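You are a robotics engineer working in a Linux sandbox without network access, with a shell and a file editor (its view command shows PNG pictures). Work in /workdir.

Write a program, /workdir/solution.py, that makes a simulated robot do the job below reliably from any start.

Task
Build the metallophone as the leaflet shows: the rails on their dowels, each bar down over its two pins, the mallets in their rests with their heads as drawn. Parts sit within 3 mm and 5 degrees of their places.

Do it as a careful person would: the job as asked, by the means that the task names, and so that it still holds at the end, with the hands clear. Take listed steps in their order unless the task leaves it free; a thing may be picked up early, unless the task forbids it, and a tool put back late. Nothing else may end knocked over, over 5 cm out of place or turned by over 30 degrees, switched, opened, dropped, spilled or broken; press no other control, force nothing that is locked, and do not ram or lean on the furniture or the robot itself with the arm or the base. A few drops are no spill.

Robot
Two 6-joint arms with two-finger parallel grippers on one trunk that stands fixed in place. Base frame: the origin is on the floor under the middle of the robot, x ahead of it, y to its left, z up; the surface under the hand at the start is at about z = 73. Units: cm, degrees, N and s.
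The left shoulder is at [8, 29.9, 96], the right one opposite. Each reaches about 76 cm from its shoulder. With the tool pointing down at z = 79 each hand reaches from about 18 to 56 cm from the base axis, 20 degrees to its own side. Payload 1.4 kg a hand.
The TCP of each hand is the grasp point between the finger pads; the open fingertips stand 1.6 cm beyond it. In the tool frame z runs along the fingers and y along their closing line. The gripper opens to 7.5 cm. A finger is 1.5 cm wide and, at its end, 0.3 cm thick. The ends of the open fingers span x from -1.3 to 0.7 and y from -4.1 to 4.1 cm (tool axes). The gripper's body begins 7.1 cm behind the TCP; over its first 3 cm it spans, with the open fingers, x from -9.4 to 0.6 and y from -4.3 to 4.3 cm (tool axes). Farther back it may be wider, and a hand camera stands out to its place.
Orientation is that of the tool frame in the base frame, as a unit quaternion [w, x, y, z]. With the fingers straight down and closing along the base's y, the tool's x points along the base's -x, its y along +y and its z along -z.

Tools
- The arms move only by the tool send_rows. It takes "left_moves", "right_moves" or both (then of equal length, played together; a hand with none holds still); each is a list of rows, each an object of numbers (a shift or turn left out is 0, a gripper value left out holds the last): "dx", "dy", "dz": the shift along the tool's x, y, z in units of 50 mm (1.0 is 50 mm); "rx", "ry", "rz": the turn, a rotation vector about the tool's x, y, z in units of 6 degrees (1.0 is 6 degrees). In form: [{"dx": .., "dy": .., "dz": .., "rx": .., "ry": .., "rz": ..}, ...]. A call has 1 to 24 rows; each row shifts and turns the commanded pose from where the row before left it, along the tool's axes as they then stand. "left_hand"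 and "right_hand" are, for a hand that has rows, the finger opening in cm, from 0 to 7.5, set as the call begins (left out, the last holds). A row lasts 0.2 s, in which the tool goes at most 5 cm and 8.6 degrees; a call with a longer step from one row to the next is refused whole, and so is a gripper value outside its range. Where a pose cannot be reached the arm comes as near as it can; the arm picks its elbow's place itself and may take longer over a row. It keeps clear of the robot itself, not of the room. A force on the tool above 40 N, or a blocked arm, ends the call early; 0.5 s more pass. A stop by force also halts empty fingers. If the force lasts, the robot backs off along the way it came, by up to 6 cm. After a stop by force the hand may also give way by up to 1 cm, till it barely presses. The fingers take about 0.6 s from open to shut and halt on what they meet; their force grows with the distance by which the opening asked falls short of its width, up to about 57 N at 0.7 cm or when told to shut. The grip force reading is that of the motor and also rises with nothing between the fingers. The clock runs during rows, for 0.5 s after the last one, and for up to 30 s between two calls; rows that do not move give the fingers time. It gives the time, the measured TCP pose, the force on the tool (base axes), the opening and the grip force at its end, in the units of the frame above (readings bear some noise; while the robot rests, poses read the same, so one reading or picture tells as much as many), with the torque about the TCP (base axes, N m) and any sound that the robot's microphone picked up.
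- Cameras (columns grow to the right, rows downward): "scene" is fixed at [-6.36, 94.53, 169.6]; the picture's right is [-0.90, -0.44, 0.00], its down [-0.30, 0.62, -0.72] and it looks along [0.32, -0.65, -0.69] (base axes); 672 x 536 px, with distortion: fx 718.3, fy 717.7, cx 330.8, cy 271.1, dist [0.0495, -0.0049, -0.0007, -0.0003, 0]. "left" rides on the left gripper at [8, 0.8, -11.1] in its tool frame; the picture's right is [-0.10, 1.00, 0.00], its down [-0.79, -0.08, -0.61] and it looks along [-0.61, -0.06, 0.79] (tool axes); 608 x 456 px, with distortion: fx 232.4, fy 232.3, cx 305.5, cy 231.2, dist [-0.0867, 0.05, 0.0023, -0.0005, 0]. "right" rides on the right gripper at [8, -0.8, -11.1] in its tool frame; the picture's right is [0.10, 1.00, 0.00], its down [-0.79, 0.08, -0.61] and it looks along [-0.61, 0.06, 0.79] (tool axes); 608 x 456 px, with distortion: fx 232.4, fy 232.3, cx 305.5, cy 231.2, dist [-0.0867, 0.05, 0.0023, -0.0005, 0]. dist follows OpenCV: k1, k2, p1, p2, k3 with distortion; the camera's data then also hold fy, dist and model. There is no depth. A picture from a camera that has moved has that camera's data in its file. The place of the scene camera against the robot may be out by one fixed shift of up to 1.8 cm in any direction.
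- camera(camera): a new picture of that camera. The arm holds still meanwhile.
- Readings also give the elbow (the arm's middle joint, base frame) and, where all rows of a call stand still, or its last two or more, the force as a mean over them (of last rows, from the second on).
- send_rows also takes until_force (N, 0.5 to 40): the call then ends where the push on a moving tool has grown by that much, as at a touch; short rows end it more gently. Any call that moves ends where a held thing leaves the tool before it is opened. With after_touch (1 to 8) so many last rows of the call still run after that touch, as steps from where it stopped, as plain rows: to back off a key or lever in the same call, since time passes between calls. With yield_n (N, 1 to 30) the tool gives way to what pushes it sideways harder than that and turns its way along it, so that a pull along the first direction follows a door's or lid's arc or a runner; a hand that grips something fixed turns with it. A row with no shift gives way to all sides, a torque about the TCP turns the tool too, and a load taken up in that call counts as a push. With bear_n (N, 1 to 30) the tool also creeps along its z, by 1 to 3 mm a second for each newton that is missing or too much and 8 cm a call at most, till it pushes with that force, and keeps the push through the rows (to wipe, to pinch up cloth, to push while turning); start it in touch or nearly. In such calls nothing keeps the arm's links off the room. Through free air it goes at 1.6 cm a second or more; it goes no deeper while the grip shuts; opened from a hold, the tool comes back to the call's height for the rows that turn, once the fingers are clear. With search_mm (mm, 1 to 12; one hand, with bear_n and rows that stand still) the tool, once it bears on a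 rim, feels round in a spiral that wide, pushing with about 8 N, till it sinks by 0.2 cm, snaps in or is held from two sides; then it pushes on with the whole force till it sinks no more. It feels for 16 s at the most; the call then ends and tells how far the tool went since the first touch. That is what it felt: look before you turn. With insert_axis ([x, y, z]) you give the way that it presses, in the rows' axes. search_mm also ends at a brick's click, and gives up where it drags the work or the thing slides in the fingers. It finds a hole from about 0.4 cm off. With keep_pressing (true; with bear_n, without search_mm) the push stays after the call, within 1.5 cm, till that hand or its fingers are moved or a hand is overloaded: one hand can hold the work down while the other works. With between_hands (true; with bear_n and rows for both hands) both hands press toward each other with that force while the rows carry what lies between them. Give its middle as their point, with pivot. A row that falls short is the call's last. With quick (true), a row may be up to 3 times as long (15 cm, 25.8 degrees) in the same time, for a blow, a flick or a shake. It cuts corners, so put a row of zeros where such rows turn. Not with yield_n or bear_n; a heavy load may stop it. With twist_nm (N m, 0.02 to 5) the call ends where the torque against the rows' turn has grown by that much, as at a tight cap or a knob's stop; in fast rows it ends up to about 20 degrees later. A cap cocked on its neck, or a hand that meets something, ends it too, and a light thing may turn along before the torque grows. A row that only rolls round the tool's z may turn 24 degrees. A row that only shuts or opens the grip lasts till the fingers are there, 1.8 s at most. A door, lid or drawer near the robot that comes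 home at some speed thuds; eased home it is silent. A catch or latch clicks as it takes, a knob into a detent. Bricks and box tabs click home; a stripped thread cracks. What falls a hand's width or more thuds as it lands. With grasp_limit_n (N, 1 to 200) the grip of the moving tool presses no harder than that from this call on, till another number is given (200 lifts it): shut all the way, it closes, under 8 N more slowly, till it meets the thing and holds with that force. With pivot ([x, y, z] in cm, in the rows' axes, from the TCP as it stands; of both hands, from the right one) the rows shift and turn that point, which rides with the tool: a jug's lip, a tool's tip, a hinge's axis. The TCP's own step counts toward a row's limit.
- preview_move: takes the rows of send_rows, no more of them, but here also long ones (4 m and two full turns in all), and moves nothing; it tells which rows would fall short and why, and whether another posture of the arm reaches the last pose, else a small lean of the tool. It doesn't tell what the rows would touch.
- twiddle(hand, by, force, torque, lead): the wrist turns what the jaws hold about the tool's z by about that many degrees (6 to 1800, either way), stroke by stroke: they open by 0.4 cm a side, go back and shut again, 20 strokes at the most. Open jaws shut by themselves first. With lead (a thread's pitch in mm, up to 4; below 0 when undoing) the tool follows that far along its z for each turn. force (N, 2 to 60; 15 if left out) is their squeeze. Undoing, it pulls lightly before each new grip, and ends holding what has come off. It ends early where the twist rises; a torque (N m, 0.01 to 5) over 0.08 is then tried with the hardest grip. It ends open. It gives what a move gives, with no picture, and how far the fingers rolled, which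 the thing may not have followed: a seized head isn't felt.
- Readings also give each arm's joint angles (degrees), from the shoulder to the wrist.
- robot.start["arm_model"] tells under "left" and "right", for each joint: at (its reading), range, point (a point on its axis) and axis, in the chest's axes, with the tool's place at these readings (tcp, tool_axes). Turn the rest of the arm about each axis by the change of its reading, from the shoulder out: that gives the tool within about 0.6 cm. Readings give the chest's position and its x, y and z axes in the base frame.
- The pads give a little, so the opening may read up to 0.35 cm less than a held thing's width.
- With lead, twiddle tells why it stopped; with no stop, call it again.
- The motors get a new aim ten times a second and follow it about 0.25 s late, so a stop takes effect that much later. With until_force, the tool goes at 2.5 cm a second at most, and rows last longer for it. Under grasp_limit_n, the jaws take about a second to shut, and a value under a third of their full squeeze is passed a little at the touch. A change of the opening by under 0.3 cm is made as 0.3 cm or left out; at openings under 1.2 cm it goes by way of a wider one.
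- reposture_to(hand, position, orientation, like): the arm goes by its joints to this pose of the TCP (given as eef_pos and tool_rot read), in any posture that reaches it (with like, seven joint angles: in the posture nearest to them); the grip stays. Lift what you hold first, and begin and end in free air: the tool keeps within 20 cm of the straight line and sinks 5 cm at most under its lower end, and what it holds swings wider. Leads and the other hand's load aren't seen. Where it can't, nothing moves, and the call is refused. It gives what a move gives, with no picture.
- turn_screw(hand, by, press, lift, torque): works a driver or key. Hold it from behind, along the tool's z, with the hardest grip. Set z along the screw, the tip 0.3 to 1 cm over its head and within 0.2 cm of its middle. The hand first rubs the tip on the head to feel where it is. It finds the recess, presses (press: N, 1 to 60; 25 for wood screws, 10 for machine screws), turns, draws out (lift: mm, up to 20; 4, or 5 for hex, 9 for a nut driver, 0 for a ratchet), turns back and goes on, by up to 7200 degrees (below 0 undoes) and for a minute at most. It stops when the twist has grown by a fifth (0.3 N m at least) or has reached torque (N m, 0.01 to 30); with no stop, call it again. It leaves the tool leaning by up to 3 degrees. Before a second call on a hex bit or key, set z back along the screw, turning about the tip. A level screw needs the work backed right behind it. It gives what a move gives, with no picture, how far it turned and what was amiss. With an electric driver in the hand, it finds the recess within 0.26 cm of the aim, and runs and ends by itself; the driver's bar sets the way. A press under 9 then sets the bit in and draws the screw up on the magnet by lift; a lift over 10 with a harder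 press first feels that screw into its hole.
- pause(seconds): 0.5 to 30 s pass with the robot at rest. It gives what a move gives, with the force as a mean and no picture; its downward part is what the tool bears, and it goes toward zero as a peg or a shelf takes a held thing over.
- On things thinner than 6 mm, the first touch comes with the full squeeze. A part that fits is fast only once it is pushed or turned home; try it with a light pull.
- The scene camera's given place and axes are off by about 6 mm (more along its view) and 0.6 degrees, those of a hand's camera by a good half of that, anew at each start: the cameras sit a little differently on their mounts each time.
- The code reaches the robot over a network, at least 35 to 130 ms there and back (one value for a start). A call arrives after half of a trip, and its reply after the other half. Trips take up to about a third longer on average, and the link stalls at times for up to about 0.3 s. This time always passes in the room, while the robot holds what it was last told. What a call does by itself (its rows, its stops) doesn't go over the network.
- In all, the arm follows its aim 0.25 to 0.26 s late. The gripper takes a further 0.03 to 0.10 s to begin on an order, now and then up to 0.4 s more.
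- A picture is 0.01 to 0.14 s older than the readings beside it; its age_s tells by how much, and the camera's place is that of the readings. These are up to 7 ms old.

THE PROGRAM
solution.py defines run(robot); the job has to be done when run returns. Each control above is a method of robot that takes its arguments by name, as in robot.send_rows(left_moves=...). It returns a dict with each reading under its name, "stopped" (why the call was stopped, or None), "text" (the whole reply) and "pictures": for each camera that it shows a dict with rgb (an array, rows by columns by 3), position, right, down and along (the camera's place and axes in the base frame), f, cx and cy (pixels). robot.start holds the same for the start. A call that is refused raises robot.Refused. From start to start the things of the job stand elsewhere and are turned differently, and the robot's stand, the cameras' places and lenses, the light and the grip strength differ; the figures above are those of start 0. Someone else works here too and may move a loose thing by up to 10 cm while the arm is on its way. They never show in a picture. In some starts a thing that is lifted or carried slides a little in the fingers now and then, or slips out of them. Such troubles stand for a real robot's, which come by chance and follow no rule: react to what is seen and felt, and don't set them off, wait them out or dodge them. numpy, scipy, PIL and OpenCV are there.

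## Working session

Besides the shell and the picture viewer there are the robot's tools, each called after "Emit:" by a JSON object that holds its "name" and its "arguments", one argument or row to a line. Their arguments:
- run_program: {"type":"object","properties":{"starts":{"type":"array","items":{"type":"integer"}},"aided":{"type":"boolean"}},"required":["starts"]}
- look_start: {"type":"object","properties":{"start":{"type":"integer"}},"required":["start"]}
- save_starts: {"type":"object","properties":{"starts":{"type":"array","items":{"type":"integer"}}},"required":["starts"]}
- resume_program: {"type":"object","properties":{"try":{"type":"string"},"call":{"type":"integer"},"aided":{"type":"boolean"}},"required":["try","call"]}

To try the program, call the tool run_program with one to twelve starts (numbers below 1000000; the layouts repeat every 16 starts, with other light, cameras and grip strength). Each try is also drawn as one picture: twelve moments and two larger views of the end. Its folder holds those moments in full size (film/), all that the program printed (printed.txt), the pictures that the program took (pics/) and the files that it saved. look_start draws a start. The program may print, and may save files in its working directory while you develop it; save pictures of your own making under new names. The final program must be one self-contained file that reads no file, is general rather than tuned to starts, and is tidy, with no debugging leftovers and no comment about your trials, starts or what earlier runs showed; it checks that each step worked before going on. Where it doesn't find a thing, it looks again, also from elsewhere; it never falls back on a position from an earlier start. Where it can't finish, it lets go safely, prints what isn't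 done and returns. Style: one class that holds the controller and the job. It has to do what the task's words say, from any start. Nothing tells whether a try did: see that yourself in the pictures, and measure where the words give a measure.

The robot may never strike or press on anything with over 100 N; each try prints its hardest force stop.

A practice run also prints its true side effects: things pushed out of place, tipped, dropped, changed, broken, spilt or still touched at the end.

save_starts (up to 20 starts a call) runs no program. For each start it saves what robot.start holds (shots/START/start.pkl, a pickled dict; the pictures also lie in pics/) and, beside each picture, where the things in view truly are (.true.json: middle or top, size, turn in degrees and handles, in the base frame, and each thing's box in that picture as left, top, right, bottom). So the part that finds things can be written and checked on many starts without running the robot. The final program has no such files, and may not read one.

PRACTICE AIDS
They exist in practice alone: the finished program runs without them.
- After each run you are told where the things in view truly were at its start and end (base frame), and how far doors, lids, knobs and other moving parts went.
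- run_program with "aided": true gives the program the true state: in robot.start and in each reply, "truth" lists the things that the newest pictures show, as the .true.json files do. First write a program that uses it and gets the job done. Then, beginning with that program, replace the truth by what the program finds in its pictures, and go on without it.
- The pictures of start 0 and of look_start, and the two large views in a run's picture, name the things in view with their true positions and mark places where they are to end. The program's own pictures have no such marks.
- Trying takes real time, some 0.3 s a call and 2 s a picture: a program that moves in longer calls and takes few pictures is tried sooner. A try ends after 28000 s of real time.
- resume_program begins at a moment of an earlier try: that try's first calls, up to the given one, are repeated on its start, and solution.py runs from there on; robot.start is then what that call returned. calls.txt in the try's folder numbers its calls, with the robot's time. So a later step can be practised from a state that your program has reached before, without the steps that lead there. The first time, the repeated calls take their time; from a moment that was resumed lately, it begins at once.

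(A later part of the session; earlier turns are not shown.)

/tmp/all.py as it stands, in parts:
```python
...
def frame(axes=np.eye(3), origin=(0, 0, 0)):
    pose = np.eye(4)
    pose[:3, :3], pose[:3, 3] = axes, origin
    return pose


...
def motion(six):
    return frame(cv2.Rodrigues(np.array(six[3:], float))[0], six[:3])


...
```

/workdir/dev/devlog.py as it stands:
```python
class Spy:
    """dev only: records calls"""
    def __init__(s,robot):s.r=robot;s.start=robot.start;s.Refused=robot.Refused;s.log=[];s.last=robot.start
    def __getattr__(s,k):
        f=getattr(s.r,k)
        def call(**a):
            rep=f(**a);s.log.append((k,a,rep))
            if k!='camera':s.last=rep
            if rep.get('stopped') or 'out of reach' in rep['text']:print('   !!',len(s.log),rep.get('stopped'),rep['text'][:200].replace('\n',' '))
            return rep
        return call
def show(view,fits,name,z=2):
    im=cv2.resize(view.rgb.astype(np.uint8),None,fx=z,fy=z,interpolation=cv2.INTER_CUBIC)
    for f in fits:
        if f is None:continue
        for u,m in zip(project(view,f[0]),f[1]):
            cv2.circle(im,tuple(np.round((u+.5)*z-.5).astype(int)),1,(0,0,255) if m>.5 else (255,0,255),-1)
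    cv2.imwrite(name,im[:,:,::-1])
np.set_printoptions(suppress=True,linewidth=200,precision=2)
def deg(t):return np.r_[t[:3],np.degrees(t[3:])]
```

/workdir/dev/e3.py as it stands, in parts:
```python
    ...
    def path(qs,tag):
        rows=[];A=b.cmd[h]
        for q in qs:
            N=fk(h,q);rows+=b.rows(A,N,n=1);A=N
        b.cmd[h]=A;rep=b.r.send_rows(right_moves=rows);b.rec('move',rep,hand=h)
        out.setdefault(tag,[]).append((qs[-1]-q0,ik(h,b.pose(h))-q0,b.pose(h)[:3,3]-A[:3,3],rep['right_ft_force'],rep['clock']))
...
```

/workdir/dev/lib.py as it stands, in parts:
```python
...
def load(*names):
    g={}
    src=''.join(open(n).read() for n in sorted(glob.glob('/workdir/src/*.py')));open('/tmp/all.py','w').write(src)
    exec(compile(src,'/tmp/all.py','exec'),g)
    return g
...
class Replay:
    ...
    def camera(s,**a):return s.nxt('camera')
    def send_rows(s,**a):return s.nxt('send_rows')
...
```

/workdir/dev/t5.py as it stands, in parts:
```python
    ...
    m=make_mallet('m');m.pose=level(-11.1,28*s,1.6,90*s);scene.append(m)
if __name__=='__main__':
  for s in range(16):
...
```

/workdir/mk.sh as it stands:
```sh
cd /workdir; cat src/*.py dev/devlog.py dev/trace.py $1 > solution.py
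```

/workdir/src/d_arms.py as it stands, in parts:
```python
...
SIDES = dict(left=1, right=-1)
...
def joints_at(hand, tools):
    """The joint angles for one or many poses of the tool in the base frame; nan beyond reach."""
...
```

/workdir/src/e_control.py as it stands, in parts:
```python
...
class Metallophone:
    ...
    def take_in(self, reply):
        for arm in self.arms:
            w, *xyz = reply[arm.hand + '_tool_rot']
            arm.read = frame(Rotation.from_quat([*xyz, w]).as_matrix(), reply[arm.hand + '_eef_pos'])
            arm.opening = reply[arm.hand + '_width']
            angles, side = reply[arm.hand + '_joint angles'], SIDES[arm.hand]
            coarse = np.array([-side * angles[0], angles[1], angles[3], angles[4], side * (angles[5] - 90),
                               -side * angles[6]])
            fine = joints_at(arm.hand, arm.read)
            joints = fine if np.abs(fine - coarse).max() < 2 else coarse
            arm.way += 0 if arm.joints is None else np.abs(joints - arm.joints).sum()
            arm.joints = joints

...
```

View /workdir/v/a.png

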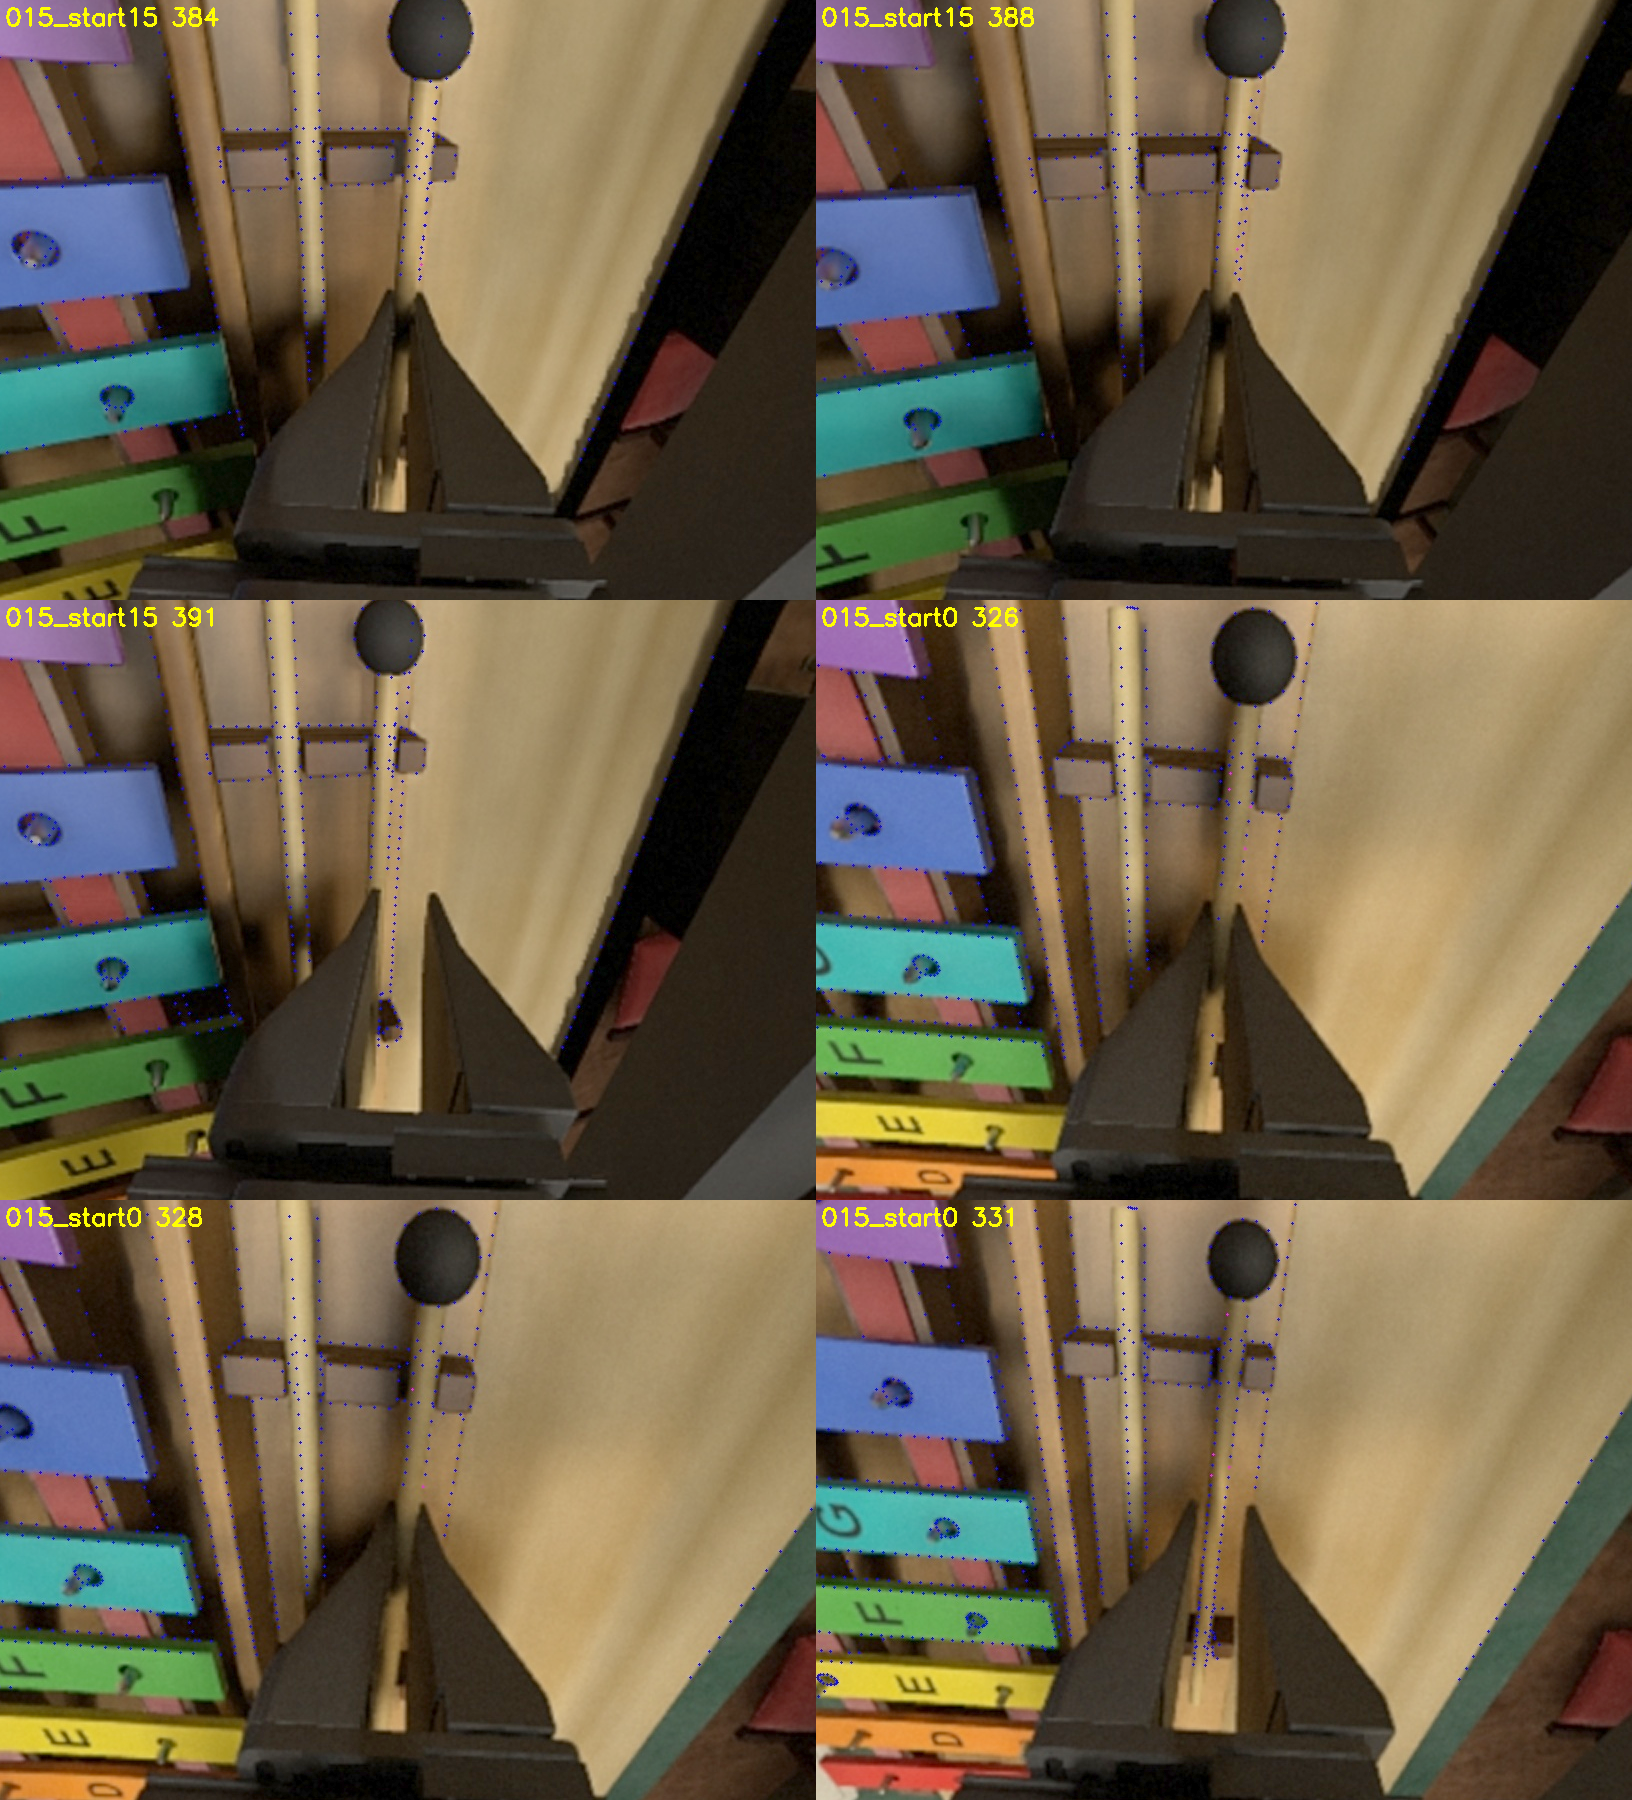

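```bash
cd /workdir && cat dev/lib.py dev/t15.py; python3 - <<'E'
import pickle,numpy as np
np.set_printoptions(precision=2,suppress=True,linewidth=200)
for r,rng,h in (('015_start0',range(296,306),'left'),('015_start0',range(321,331),'right'),('015_start15',range(383,391),'right')):
    st,log=pickle.load(open(f'runs/{r}/log.pkl','rb'))
    for n in rng:
        k,a,rep=log[n-1]
        if k!='camera':
            rows=a[h+'_moves'];tot=np.array([[x.get(q,0) for q in('dx','dy','dz')] for x in rows]).sum(0)*5
            print(r,n,len(rows),tot,rep[h+'_eef_pos'],rep[h+'_ft_force'],rep[h+'_width'])
E
```

```text
import glob,pickle,json,sys,time
def load(*names):
    g={}
    src=''.join(open(n).read() for n in sorted(glob.glob('/workdir/src/*.py')));open('/tmp/all.py','w').write(src)
    exec(compile(src,'/tmp/all.py','exec'),g)
    return g
import numpy as np, cv2
np.set_printoptions(suppress=True,linewidth=200,precision=2)
def campose(p):
    from scipy.spatial.transform import Rotation
    M=np.eye(4);M[:3,:3]=Rotation.from_matrix(np.array([p['right'],p['down'],p['along']]).T).as_matrix();M[:3,3]=p['position'];return M
def draw(g,view,fits,z=2,crop=None):
    im=cv2.resize(view.rgb.astype(np.uint8),None,fx=z,fy=z,interpolation=cv2.INTER_CUBIC)
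    hm=cv2.resize(view.hidden.astype(np.uint8),None,fx=z,fy=z,interpolation=cv2.INTER_NEAREST)
    cv2.drawContours(im,cv2.findContours(hm,cv2.RETR_LIST,cv2.CHAIN_APPROX_NONE)[0],-1,(120,120,255),1)
    for P,met in fits:
        for u,m in zip(g['project'](view,P),met):
            cv2.circle(im,tuple(np.round((u+.5)*z-.5).astype(int)),1,(0,0,255) if m>.5 else (255,0,255),-1)
    if crop: im=im[crop[2]*z:crop[3]*z,crop[0]*z:crop[1]*z]
    return im
class Replay:
    class Refused(Exception):pass
    def __init__(s,run):
        s.start,s.rec=pickle.load(open(glob.glob(f'/workdir/runs/{run}*/log.pkl')[0],'rb'));s.i=0
    def nxt(s,k):
        kk,a,r=s.rec[s.i];s.i+=1;assert kk==k,(s.i,kk,k);return r
    def camera(s,**a):return s.nxt('camera')
    def send_rows(s,**a):return s.nxt('send_rows')
def dev(g):
    for n in('devlog','trace'):exec(open(f'/workdir/dev/{n}.py').read(),g)
# replays the pictures of a run through the current vision code, with the logged poses of the old run unknown: survey only
from lib import *
g=load();dev(g);globals().update(g)
import os;os.chdir('/tmp')
s=Dev(Spy(Replay(sys.argv[1])));t=time.time()
try:s.build()
except Exception as e:print(repr(e))
print(time.time()-t)
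015_start0 296 7 [ 0.18 -0.1   0.73] [37.31, 10.84, 77.94] [0.3, 1.0, 0.1] 0.57
015_start0 298 7 [-0.02 -0.   -0.05] [37.37, 10.7, 78.04] [-0.5, -0.3, 0.8] 0.57
015_start0 300 6 [0.04 0.02 1.2 ] [37.42, 10.77, 77.59] [-0.4, -1.0, 4.2] 0.57
015_start0 302 21 [ 0.  -0.   0.1] [37.26, 10.92, 77.01] [-1.0, 0.5, 3.3] 0.57
015_start0 304 3 [0 0 0] [37.19, 10.99, 76.8] [-0.7, 0.5, 0.4] 1.48
015_start0 305 7 [-0.13 -0.05 -3.51] [37.28, 10.97, 79.61] [0.6, 0.6, -0.3] 1.48
015_start0 321 7 [0.05 0.2  0.75] [34.25, 8.24, 78.46] [-1.0, 0.1, 0.0] 0.57
015_start0 323 7 [ 0.01 -0.04 -0.04] [34.34, 8.34, 78.42] [2.4, 2.3, -0.8] 0.57
015_start0 325 5 [0.04 0.   0.93] [34.3, 8.28, 78.13] [-0.3, -1.2, 0.5] 0.57
015_start0 327 21 [0.01 0.   0.1 ] [34.25, 8.42, 77.51] [1.7, 1.8, 1.2] 0.57
015_start0 329 3 [0 0 0] [34.13, 8.3, 77.27] [-0.5, -0.6, -0.4] 1.48
015_start0 330 7 [-0.16  0.02 -3.51] [34.11, 8.17, 79.99] [0.1, 0.2, -0.1] 1.48
015_start15 383 7 [-0.1   0.03  0.36] [30.22, -2.32, 78.56] [-0.5, -1.1, 0.4] 0.56
015_start15 385 7 [-0.01 -0.4   1.19] [30.15, -2.33, 77.87] [-0.2, -0.1, 2.6] 0.56
015_start15 387 21 [ 0.   -0.03  0.1 ] [30.11, -2.3, 77.78] [0.9, 1.5, 3.9] 0.56
015_start15 389 3 [0 0 0] [30.15, -2.3, 77.4] [-0.2, -0.6, 0.8] 1.46
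015_start15 390 7 [ 0.02  1.1  -3.33] [29.93, -2.52, 80.02] [0.2, -0.2, -1.1] 1.46
```

```bash
cd /workdir && python3 - <<'E'
import cv2,numpy as np
ims=[]
for r,n in (('015_start0',293),('015_start0',299),('015_start0',301),('015_start0',303),('015_start0',324),('015_start0',326)):
    im=cv2.imread(f'runs/{r}/o{n:03d}.jpg');im=cv2.resize(im[170:370,430:780],None,fx=2.3,fy=2.3,interpolation=cv2.INTER_CUBIC)
    im=(255*(im/255.)**.75).astype(np.uint8);cv2.putText(im,f'{r} {n}',(5,25),0,.8,(0,255,255),2);ims.append(im)
cv2.imwrite('v/a.png',np.vstack([np.hstack(ims[i:i+2]) for i in (0,2,4)]))
E
```

```text
(no output)
```

View /workdir/v/a.png

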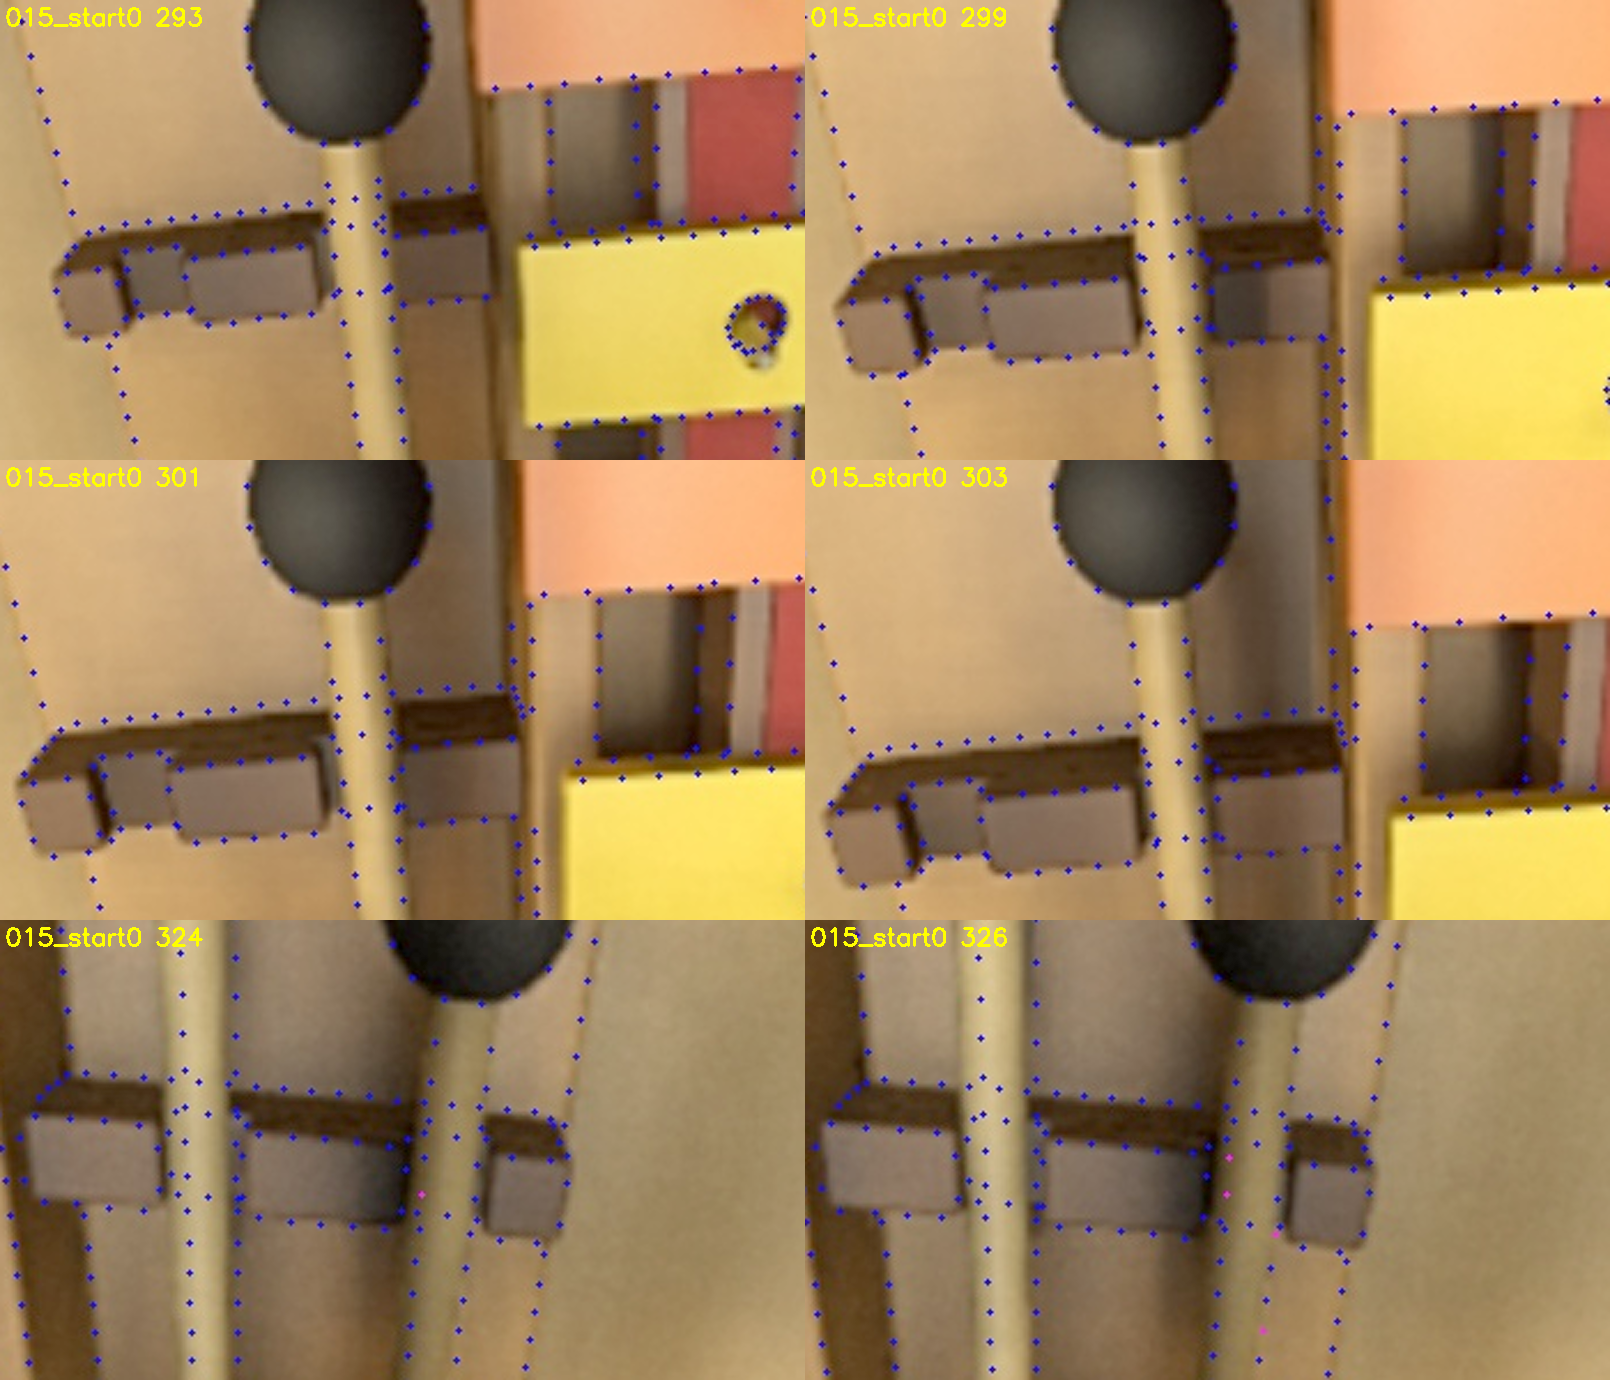

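```bash
cd /workdir/dev && cat > t16.py <<'E'
from lib import *
g=load();globals().update(g)
def cmds(run):
    st,log=pickle.load(open(glob.glob(f'/workdir/runs/{run}/log.pkl')[0],'rb'))
    def rd(rep,h):
        w,*xyz=rep[h+'_tool_rot'];return frame(Rotation.from_quat([*xyz,w]).as_matrix(),rep[h+'_eef_pos'])
    c={h:rd(st,h) for h in SIDES};out={}
    for n,(k,a,rep) in enumerate(log,1):
        if k!='send_rows':continue
        for h in SIDES:
            for r in a.get(h+'_moves',[]):
                c[h]=c[h]@motion(np.array([r.get(q,0) for q in('dx','dy','dz','rx','ry','rz')])*np.repeat([5,np.radians(6)],3))
            if h+'_moves' in a:out[n]=(h,c[h].copy(),rd(rep,h),rep[h+'_ft_force'],rep[h+'_wrist_torque'],len(a[h+'_moves']))
    return out
if __name__=='__main__':
  o=cmds(sys.argv[1]);pj=None
  for n in range(int(sys.argv[2]),int(sys.argv[3])):
    if n in o:
        h,c,r,F,T,k=o[n];jc,jr=joints_at(h,c),joints_at(h,r)
        print(n,k,'lag',jc-jr,'dcmd',jc-pj if pj is not None else '','dz %.2f'%(c[2,3]-r[2,3]),F,T);pj=jc
E
python3 t16.py 015_start0 292 306; echo; python3 t16.py 015_start0 317 331; echo; python3 t16.py 015_start0 268 280; echo;python3 t16.py 015_start0 50 66
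```

```text
292 24 lag [ 0.33 -0.03  0.52 -0.29 -0.23  0.08] dcmd  dz -0.18 [2.7, -1.2, -0.1] [0.02, 0.06, -0.02]
294 7 lag [ 0.38  0.25  0.25 -0.19  0.45  0.5 ] dcmd [ 0.15  1.77  0.56 -2.28  0.22 -0.38] dz -0.22 [-0.1, 0.3, 0.6] [-0.03, 0.05, -0.03]
296 7 lag [ 0.35 -0.04  0.38 -0.42  0.34  0.5 ] dcmd [ 0.14  0.94  0.39 -0.91 -0.11 -0.22] dz -0.10 [0.3, 1.0, 0.1] [-0.02, 0.04, -0.01]
298 7 lag [0.42 0.23 0.13 0.03 0.34 0.49] dcmd [-0.01 -0.09  0.04 -0.05 -0.08 -0.02] dz -0.16 [-0.5, -0.3, 0.8] [0.0, 0.01, -0.01]
300 6 lag [ 0.36  1.2   0.46 -1.24  0.23  0.4 ] dcmd [ 0.01  1.52  0.59 -2.1   0.01 -0.01] dz -0.91 [-0.4, -1.0, 4.2] [-0.04, 0.01, -0.02]
302 21 lag [ 0.37  0.52  0.26 -0.94  0.15  0.24] dcmd [ 0.    0.13  0.05 -0.18  0.   -0.  ] dz -0.43 [-1.0, 0.5, 3.3] [-0.05, 0.0, -0.04]
304 3 lag [ 0.32  0.14  0.33 -0.99  0.21  0.18] dcmd [0. 0. 0. 0. 0. 0.] dz -0.22 [-0.7, 0.5, 0.4] [-0.02, 0.02, -0.04]
305 7 lag [ 0.26 -0.9   0.22  0.03  0.17  0.01] dcmd [-0.02 -4.26 -2.04  6.28 -0.02  0.02] dz 0.48 [0.6, 0.6, -0.3] [0.0, 0.0, -0.02]

317 21 lag [ 0.11  0.89 -1.13  0.83 -0.32  0.32] dcmd  dz -0.22 [1.6, 3.5, 0.2] [-0.01, 0.01, 0.03]
319 7 lag [ 0.17  1.12 -0.98  0.3   0.21  0.31] dcmd [ 0.24  1.02  1.47 -2.53  0.42  0.81] dz -0.51 [-0.4, 0.8, 0.7] [-0.05, 0.01, 0.03]
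321 7 lag [ 0.07  1.13 -1.38  0.55  0.24  0.29] dcmd [ 0.1   0.42  0.95 -1.18  0.19  0.18] dz -0.35 [-1.0, 0.1, 0.0] [0.02, -0.02, -0.01]
323 7 lag [-0.04  0.65 -0.63  0.23  0.43  0.32] dcmd [-0.09  0.03 -0.14  0.07  0.08  0.04] dz -0.28 [2.4, 2.3, -0.8] [-0.02, 0.03, 0.01]
325 5 lag [-0.01  1.23 -0.3  -0.8   0.41  0.35] dcmd [ 0.02  0.71  0.76 -1.47  0.    0.02] dz -0.92 [-0.3, -1.2, 0.5] [0.09, 0.0, 0.01]
327 21 lag [-0.03  0.63 -0.28 -0.14  0.08  0.24] dcmd [ 0.    0.08  0.08 -0.16  0.    0.  ] dz -0.40 [1.7, 1.8, 1.2] [-0.12, 0.03, 0.0]
329 3 lag [-0.14  0.92 -1.44  0.69  0.31  0.13] dcmd [0. 0. 0. 0. 0. 0.] dz -0.16 [-0.5, -0.6, -0.4] [-0.02, -0.03, -0.03]
330 7 lag [-0.1   0.36 -2.2   1.64  0.23  0.16] dcmd [-0.04 -2.4  -3.45  5.83 -0.01 -0.06] dz 0.64 [0.1, 0.2, -0.1] [0.04, 0.0, -0.03]

268 7 lag [ 0.03  0.15 -0.16  0.13 -0.22  0.35] dcmd  dz -0.06 [-1.2, 2.0, -0.3] [0.02, -0.01, 0.02]
270 7 lag [ 0.21  0.11 -0.15  0.15  0.26  0.36] dcmd [ 0.11  0.5   2.41 -2.72  0.33  0.01] dz -0.04 [0.0, -0.4, -1.3] [-0.02, 0.03, -0.01]
272 7 lag [ 0.25  0.19  0.04 -0.21  0.2   0.64] dcmd [ 0.04 -0.05  1.08 -1.09 -0.01 -0.07] dz -0.17 [-1.9, 1.2, 0.0] [-0.02, -0.03, 0.03]
274 7 lag [ 0.29 -0.1   0.77 -0.8   0.05  0.54] dcmd [ 0.    0.66  1.7  -2.37  0.01 -0.01] dz -0.24 [-0.1, 0.7, 0.6] [0.05, 0.02, -0.02]
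276 4 lag [ 0.2   0.09  0.69 -0.74  0.08  0.54] dcmd [ 0.    0.41  0.84 -1.25  0.01 -0.  ] dz -0.37 [-0.1, 0.3, 0.5] [-0.01, 0.01, 0.03]
278 3 lag [ 0.18  0.32  0.23 -0.35  0.1   0.52] dcmd [0. 0. 0. 0. 0. 0.] dz -0.37 [1.0, -0.8, 0.5] [0.07, 0.05, -0.01]
279 7 lag [ 0.22 -0.62 -0.56  0.65  0.04  0.19] dcmd [-0.01 -1.6  -5.02  6.66 -0.04  0.02] dz 0.79 [0.9, -0.9, -0.3] [0.01, -0.03, -0.02]

50 7 lag [ 0.15  0.35 -0.38  0.33  0.13  0.12] dcmd  dz -0.09 [-0.9, -0.2, -0.5] [-0.03, 0.03, 0.0]
52 7 lag [ 0.12  0.51 -0.54  0.32  0.32  0.42] dcmd [ 0.01  0.26  0.64 -0.88  0.02 -0.11] dz -0.17 [-1.1, 1.2, 0.1] [-0.03, -0.01, 0.02]
54 7 lag [ 0.24  0.74 -1.24  0.95  0.15  0.33] dcmd [ 0.02  0.06 -0.05 -0.    0.04  0.15] dz -0.02 [0.3, 0.1, -0.9] [-0.01, -0.01, 0.0]
56 7 lag [ 0.21  0.8  -1.04  0.77 -0.03  0.36] dcmd [ 0.03  0.24 -0.48  0.38 -0.07  0.08] dz -0.14 [-0.2, 0.5, -0.7] [0.0, 0.03, 0.02]
58 6 lag [ 0.18  0.99 -0.5   0.09  0.07  0.33] dcmd [-0.01  0.74  1.27 -2.01 -0.   -0.01] dz -0.52 [0.1, -0.6, 0.2] [0.03, 0.04, 0.02]
60 21 lag [ 0.13 -0.08 -0.4   0.43  0.36  0.12] dcmd [-0.    0.07  0.11 -0.18 -0.   -0.  ] dz 0.21 [-0.4, -0.9, -0.3] [0.02, 0.0, 0.01]
62 2 lag [ 0.15 -0.01 -0.32  0.28  0.36  0.15] dcmd [-0.    0.08  0.1  -0.18 -0.   -0.  ] dz 0.12 [-0.1, -0.8, 0.4] [0.06, 0.01, 0.01]
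64 3 lag [ 0.1  -0.01 -0.32  0.28  0.36  0.21] dcmd [0. 0. 0. 0. 0. 0.] dz 0.12 [0.3, -0.8, 0.6] [-0.02, 0.01, -0.05]
65 7 lag [ 0.09 -0.42 -0.62  0.48  0.36  0.17] dcmd [ 0.04 -2.05 -4.28  6.33  0.02  0.04] dz 0.53 [1.0, 0.6, -0.8] [-0.02, -0.02, 0.01]
```

```bash
cd /workdir && sed -n '294,304p' runs/015_start0/calls.txt | cut -c1-200; wc -l runs/015_start0/calls.txt; head -3 runs/015_start0/calls.txt | cut -c1-200; ls dev
```

```text
294 568.5 s send_rows
295 568.6 s camera
296 571.3 s send_rows
297 571.4 s camera
298 574.1 s send_rows
299 574.2 s camera
300 576.7 s send_rows
301 576.8 s camera
302 582.2 s send_rows
303 582.3 s camera
304 584.3 s send_rows
332 runs/015_start0/calls.txt
1 2.0 s send_rows
2 4.4 s send_rows
3 4.5 s camera
ba.pkl
ba.py
base.py
devlog.py
e1.py
e2.py
e3.py
e4.py
e5.py
e6.py
e7.py
e8.py
ed.py
kin.py
lib.py
m.py
t1.py
t10.py
t11.py
t12.py
t13.py
t14.py
t15.py
t16.py
t2.py
t3.py
t4.py
t5.py
t6.py
t7.py
t8.py
t9.py
trace.py
vis0.py
x.py
```

```bash
cd /workdir/dev && cat > e9.py <<'E'
def run(robot):
    def st(r):print(np.array(r['left_eef_pos']),r['left_ft_force'],r['left_wrist_torque'],r['left_joint angles'])
    st(robot.start)
    R=Rotation.from_quat(np.roll(robot.start['left_tool_rot'],-1)).as_matrix()
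    d=R.T@np.array([0,0,-.2])/5
    for i in range(11):
        st(robot.send_rows(left_moves=[dict(dx=d[0],dy=d[1],dz=d[2]),{},{}]))
        robot.camera(camera='left')
    st(robot.send_rows(left_moves=[{},{},{}],left_hand=1.5))
    robot.camera(camera='left')
    import os
    print(os.getcwd(),os.path.exists('/workdir/runs/015_start0/log.pkl'))
E
cd .. && ./mk.sh dev/e9.py
```

```text
(no output)
```

Emit:
{"name": "resume_program", "arguments": {
  "try": "015_start0",
  "call": 298
}}

```text
start 0: the program ran to its end; ended at 590 s after 24 calls; force stops 0; side effects: none; picture: runs/016_start0/film.png
truly, at the start (base frame, cm): pin rail middle [28.7, 9.0, 75.3], turned -90.0 degrees; pin rail middle [23.5, 9.0, 75.3], turned -90.0 degrees; tone bar middle [39.4, -19.5, 75.3], turned 0.0 degrees; tone bar middle [44.8, 37.5, 75.3], turned 0.0 degrees; tone bar middle [50.2, -19.5, 75.3], turned 0.0 degrees; tone bar middle [34.0, 37.5, 75.3], turned 0.0 degrees; tone bar middle [34.0, -19.5, 75.3], turned 0.0 degrees; tone bar middle [50.2, 37.5, 75.3], turned 0.0 degrees; tone bar middle [44.8, -19.5, 75.3], turned 0.0 degrees; tone bar middle [39.4, 37.5, 75.3], turned 0.0 degrees; lesson mallet middle [25.4, 37.0, 75.4], turned 90.0 degrees; lesson mallet middle [25.4, -19.0, 75.4], turned -90.0 degrees; metallophone work board middle [36.5, 9.0, 74.4], turned -90.0 degrees; metallophone sound box middle [42.3, 9.0, 76.2], turned -90.0 degrees
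truly, at the end (base frame, cm): pin rail middle [48.7, 9.0, 78.7], turned -93.0 degrees; pin rail middle [42.3, 9.0, 78.7], turned -88.0 degrees; tone bar middle [45.5, 22.5, 79.1], turned -90.0 degrees; tone bar middle [45.6, 18.7, 79.1], turned -90.0 degrees; tone bar middle [45.6, 14.9, 79.1], turned -90.0 degrees; tone bar middle [45.6, 11.0, 79.1], turned -90.0 degrees; tone bar middle [45.5, 7.2, 79.1], turned -90.0 degrees; tone bar middle [45.5, 3.3, 79.1], turned -90.0 degrees; tone bar middle [45.5, -0.5, 79.1], turned -90.0 degrees; tone bar middle [45.6, -4.4, 79.1], turned -90.0 degrees; lesson mallet middle [37.3, 9.2, 76.2], turned 90.0 degrees; lesson mallet middle [25.4, -19.0, 75.4], turned -90.0 degrees; metallophone work board middle [36.5, 9.0, 74.4], turned -90.0 degrees; metallophone sound box middle [42.3, 9.0, 76.2], turned -90.0 degrees; metallophone leaflet middle [67.8, 15.8, 86.3], turned -96.0 degrees; yellow choir t-shirt middle [53.0, -45.4, 76.3], its own corners (two of the hem, then the upper outer ends) [[46.4, -45.7, 73.1], [52.0, -45.9, 73.1], [55.8, -55.3, 73.1], [47.2, -37.6, 73.6]], the middle of its top edge [61.2, -46.0, 73.2], 20% lying open
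[37.36 10.71 78.05] [-1.1, 1.2, 0.4] [-0.02, 0.06, 0.05] [36.1, 38.6, 0.0, 99.9, 41.1, 87.9, -53.1]
[37.41 10.78 77.86] [-0.1, -0.2, 0.7] [-0.02, -0.01, 0.04] [36.0, 38.9, 0.0, 100.1, 40.7, 87.9, -53.1]
[37.4  10.79 77.75] [0.3, -0.6, 0.6] [-0.05, 0.0, 0.02] [36.0, 39.0, 0.0, 100.1, 40.5, 87.9, -53.1]
[37.43 10.78 77.64] [0.7, 0.0, 1.4] [-0.05, -0.02, -0.03] [36.0, 39.2, 0.0, 100.1, 40.3, 87.9, -53.1]
[37.44 10.78 77.62] [-0.9, 0.3, 3.1] [-0.04, -0.03, 0.01] [36.0, 39.2, 0.0, 100.1, 40.2, 87.9, -53.1]
[37.44 10.77 77.6 ] [-1.3, -0.5, 4.1] [-0.11, 0.0, 0.0] [36.0, 39.2, 0.0, 100.1, 40.2, 87.9, -53.1]
[37.43 10.77 77.59] [-1.3, 1.0, 4.8] [-0.11, -0.02, 0.05] [36.0, 39.2, 0.0, 100.2, 40.2, 87.9, -53.1]
[37.35 10.76 77.24] [-0.2, -0.4, 3.8] [0.0, 0.03, -0.03] [36.0, 39.7, 0.0, 100.3, 39.7, 87.9, -53.0]
[37.34 10.76 77.23] [-0.4, -0.3, 6.1] [-0.01, 0.0, -0.08] [36.0, 39.7, 0.0, 100.3, 39.7, 87.9, -53.0]
[37.34 10.76 77.21] [0.0, 0.0, 6.6] [-0.01, 0.02, -0.07] [36.0, 39.7, 0.0, 100.3, 39.7, 87.9, -53.0]
[37.34 10.76 77.2 ] [-0.9, 0.1, 7.4] [-0.03, 0.04, -0.03] [36.0, 39.7, 0.0, 100.3, 39.7, 87.9, -53.0]
[37.34 10.76 77.19] [-1.9, -0.2, 8.3] [-0.04, 0.0, -0.04] [36.1, 39.7, 0.0, 100.3, 39.6, 87.9, -53.0]
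[37.3  10.7  77.24] [0.5, 0.0, 0.0] [-0.02, -0.03, -0.01] [36.2, 39.6, 0.0, 100.5, 39.6, 87.9, -53.0]
/workdir/runs/016_start0 True
```

```bash
cd /workdir && ls runs/016_start0/pics | grep png | tr '\n' ' '; python3 - <<'E'
import cv2,numpy as np,glob
fs=sorted(glob.glob('runs/016_start0/pics/*left.png'))[-12:]
ims=[]
for i in (1,5,6,10,11):
    im=cv2.imread(fs[i]);im=cv2.resize(im[40:340,240:370],None,fx=2.8,fy=2.8,interpolation=cv2.INTER_CUBIC)
    im=(255*(im/255.)**.6).astype(np.uint8);cv2.putText(im,f'{i}',(5,25),0,.8,(0,255,255),2);ims.append(im)
cv2.imwrite('v/a.png',np.hstack(ims))
E
```

```text
345_left.png 347_left.png 349_left.png 351_left.png 353_left.png 355_left.png 357_left.png 359_left.png 362_left.png 364_left.png 366_left.png 368_left.png 
```

View /workdir/v/a.png

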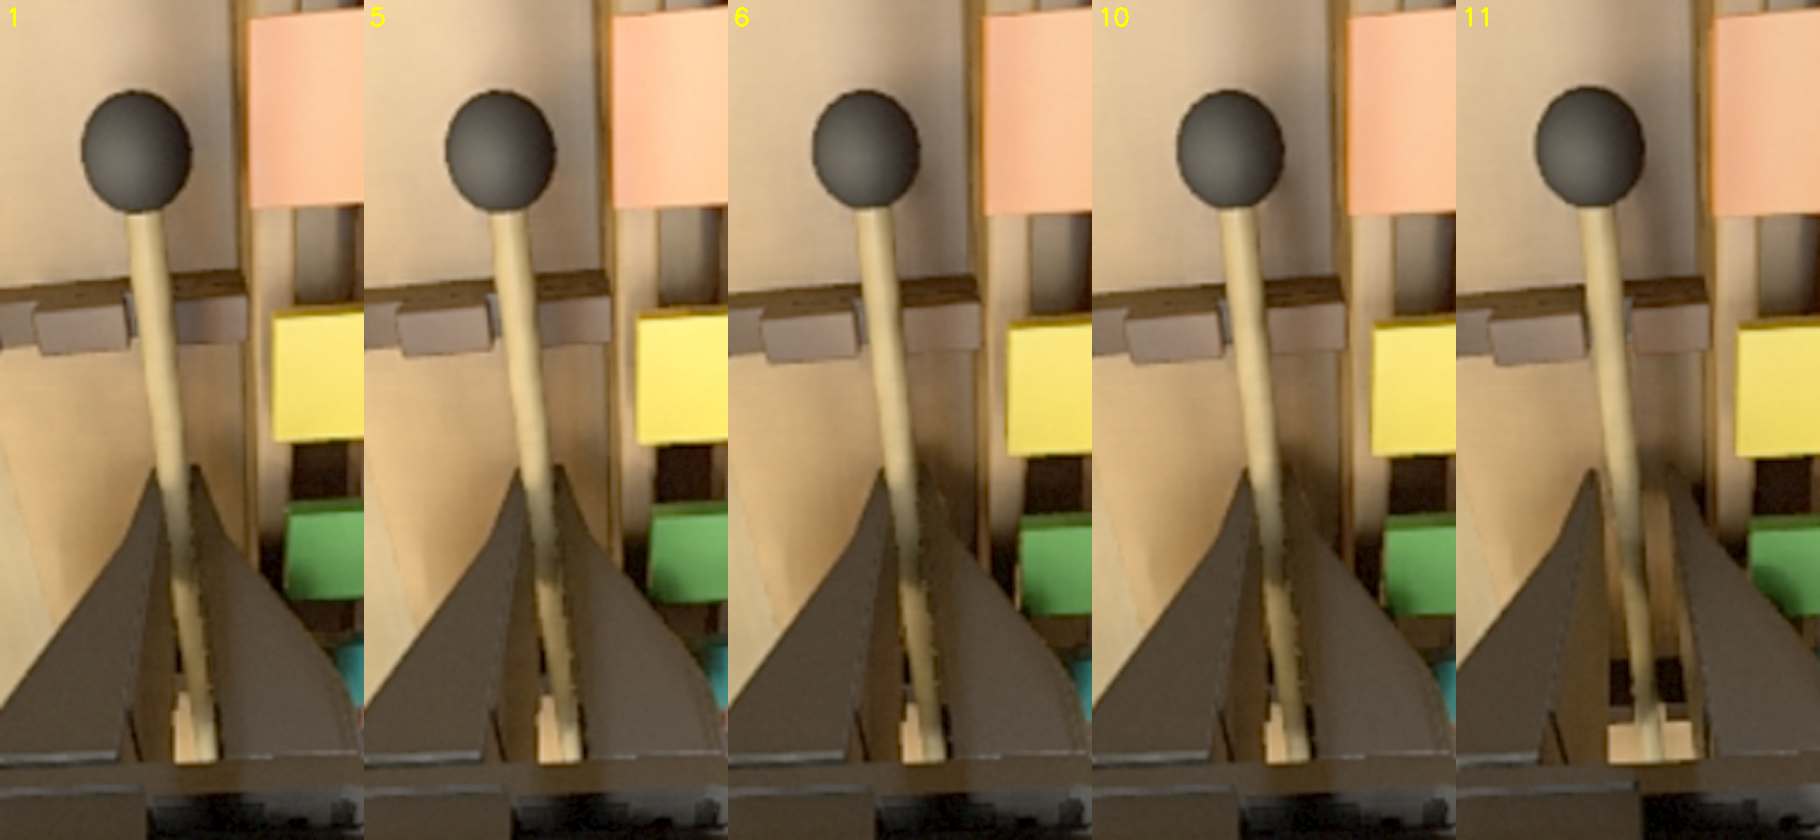

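```bash
cd /workdir && awk '$1>=13 && $1<=305' runs/015_start15/printed.txt | grep -E "confirm|ROUTE|FAIL|CIRCLE|FIND|ABAN|!!|hunt" | cut -c1-170; awk '$1>=228 && $1<=256' runs/015_start15/printed.txt | cut -c1-170; head -c 700 shots/0/pics/*scene*.true.json
```

```text
 13   36 ROUTE rail right final c2 t0/0 l22/15  0s
 15   42    box hunt 0.5 False cam 0.76/951 d0.22/0.6 box 0.55/90 0.1,0.0,-0.1 box 0.57/89 0.1,0.0,-0.1
 15   42    box hunt 3 False cam 0.76/951 d0.22/0.6 box 0.55/90 0.1,0.0,-0.1 box 0.57/89 0.1,0.0,-0.1 box 0.57/89 0.1,0.0,-0.1
 37   74   confirm rail True True cam 0.68/485 d0.02/0.1 box 0.66/370 -0.3,-0.1,-0.2 0.74 0.73 [-0.   0.6 -0.  -0.2  0.6  0. ]
 37   74 ROUTE rail right STOP [-8. -4.  0.] 90 c17 t25/25 l29/30  3s
 54  104 ROUTE rail right final c6 t0/0 l21/20  0s
 57  108    box hunt 0.5 False cam 0.71/610 d0.04/0.1 box 0.54/96 -0.3,-0.1,-0.2 box 0.56/96 -0.3,-0.1,-0.2
 57  108    box hunt 3 False cam 0.71/610 d0.04/0.1 box 0.54/96 -0.3,-0.1,-0.2 box 0.56/96 -0.3,-0.1,-0.2 box 0.56/95 -0.3,-0.1,-0.2
 64  120    box hunt 0.5 False cam 0.68/512 d0.05/0.1 box 0.45/68 -0.3,-0.1,-0.2 box 0.52/65 -0.3,-0.1,-0.2
 64  120    box hunt 3 False cam 0.68/512 d0.05/0.1 box 0.45/68 -0.3,-0.1,-0.2 box 0.52/65 -0.3,-0.1,-0.2 box 0.52/65 -0.3,-0.1,-0.2
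 79  143   confirm rail True True cam 0.76/969 d0.05/0.1 box 0.74/680 -0.5,0.2,-0.0 0.71 0.68 [ 0.2  0.5  0.  -0.6  0.5 -0. ]
 79  143 FIND red bar [0. 0. 0.]
 92  175 ROUTE red bar right final c1 t25/25 l17/13  0s
118  220   confirm red bar True True cam 0.72/699 d0.04/0.1 box 0.66/358 -0.3,0.1,-0.2 0.78 0.78 [-0.3 -0.1 -0.  -0.3 -0.2 -0. ]
118  220 ROUTE orange bar left final c0 t10/10 l22/28  0s
145  268   confirm orange bar True True cam 0.73/896 d0.06/0.1 box 0.71/632 -0.3,0.2,-0.1 0.71 0.71 [ 0.3 -0.5 -0.   0.3 -0.1 -0. ]
145  268 ROUTE yellow bar right final c0 t10/10 l27/14  0s
171  316   confirm yellow bar True True cam 0.73/874 d0.04/0.1 box 0.70/657 -0.3,0.4,-0.0 0.68 0.69 [-1.2  0.5 -0.  -1.2  0.7 -0. ]
171  316 ROUTE green bar left final c0 t10/10 l11/22  0s
199  367   confirm green bar True True cam 0.71/1013 d0.05/0.1 box 0.70/867 -0.3,0.3,0.0 0.79 0.78 [0.5 0.3 0.  0.5 0.3 0. ]
199  367 ROUTE teal bar right final c0 t10/10 l10/24  0s
225  415   confirm teal bar True True cam 0.73/1047 d0.05/0.1 box 0.72/933 -0.3,0.3,0.0 0.79 0.78 [ 0.1 -0.2 -0.   0.1  0.2 -0. ]
225  415 ROUTE blue bar left final c0 t15/15 l24/14  0s
245  453   CIRCLE
252  465   confirm blue bar True True cam 0.73/1053 d0.14/0.2 box 0.72/881 -0.3,0.1,0.1 0.79 0.79 [1.6 1.5 0.  1.6 1.8 0. ]
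252  465 ROUTE purple bar right final c0 t10/10 l21/30  0s
276  510   confirm purple bar True True cam 0.75/1101 d0.07/0.1 box 0.73/923 -0.3,0.0,0.1 0.74 0.74 [-0.3  0.4 -0.  -0.3  0.3 -0. ]
276  510 ROUTE pink bar left final c2 t26/26 l14/14  0s
305  561   confirm pink bar True True cam 0.74/958 d0.08/0.0 box 0.72/722 -0.3,0.1,0.2 0.74 0.74 [1.5 1.  0.  1.5 1.3 0. ]
305  561 ROUTE mallet left final c2 t30/5 l14/29  0s
229  427   recheck True cam 0.73/420 d0.09/0.2 box none 0.83 0.83 [-0.   -0.09  0.   -0.   -0.   -0.28]
231  429   recheck True cam 0.73/396 d0.19/0.2 box none 0.84 0.84 [ 0.01 -0.   -0.    0.   -0.    0.03]
236  437   watch True w2.10 cam 0.77/382 d0.06/0.1 box none 0.82 slip 0.06/0.2  F1
236  437  route blue bar left final c0 t15/15 l24/14  0s
239  444   watch True w2.10 cam 0.76/1078 d0.19/0.2 box 0.75/909 -0.3,0.3,0.0 0.83 slip 0.05/0.3 off [ 1.2  1.9 32.8  1.2  1.2 32.9] F1
241  447   watch True w2.10 cam 0.76/1083 d0.21/0.2 box 0.75/910 -0.3,0.3,0.0 0.81 slip 0.03/0.1 off [-2.7 -1.1 17.8 -2.7 -0.7 18.2] F1
243  450   watch True w2.10 cam 0.76/1070 d0.04/0.1 box 0.75/909 -0.3,0.3,0.0 0.81 slip 0.01/0.1 off [-0.4 -0.1 16.4 -0.4  0.  16.5] F0
245  453   watch True w2.10 cam 0.76/1036 d0.02/0.1 box 0.75/872 -0.3,0.2,0.0 0.77 slip 0.03/0.1 off [ 0.4 -0.6  9.2  0.4 -0.5  9. ] F0
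245  453   CIRCLE
247  459   watch True w2.10 cam 0.75/1015 d0.05/0.1 box 0.75/867 -0.3,0.2,0.0 0.74 slip 0.01/0.1 off [0.5 1.5 0.7 0.5 1.7 0.7] F1
249  461   watch True w2.10 cam 0.75/1016 d0.20/0.2 box 0.75/869 -0.3,0.2,0.0 0.76 slip 0.01/0.1 off [0.8 1.6 1.  0.8 1.9 1. ] F6
252  465   confirm blue bar True True cam 0.73/1053 d0.14/0.2 box 0.72/881 -0.3,0.1,0.1 0.79 0.79 [1.6 1.5 0.  1.6 1.8 0. ]
252  465 ROUTE purple bar right final c0 t10/10 l21/30  0s
255  477   recheck True cam 0.74/427 d0.06/0.1 box 0.77/37 -0.3,0.1,0.1 0.83 0.83 [ 0.06 -0.09 -0.   -0.    0.   -0.04]
{"time_s": 0.0, "things": [{"name": "pin rail", "centre": [28.7, 9.0, 75.3], "size": [33.6, 1.8, 2.9], "yaw": -90.0, "tilt": 0, "foot_top_z": [73.9, 76.8], "box": [319, 237, 402, 363]}, {"name": "pin rail", "centre": [23.5, 9.0, 75.3], "size": [33.6, 1.8, 2.9], "yaw": -90.0, "tilt": 0, "foot_top_z": [73.9, 76.8], "box": [346, 244, 426, 373]}, {"name": "tone bar", "centre": [39.4, -19.5, 75.3], "size": [2.2, 13.5, 0.5], "yaw": 0.0, "tilt": 0, "foot_top_z": [75.1, 75.6], "box": [355, 177, 383, 210]}, {"name": "tone bar", "centre": [44.8, 37.5, 75.3], "size": [2.2, 12.9, 0.5], "yaw": 0.0, "tilt": 0, "foot_top_z": [75.1, 75.6], "box": [176, 342, 230, 404]}, {"name": "tone bar", "centre": [50.2, 
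```

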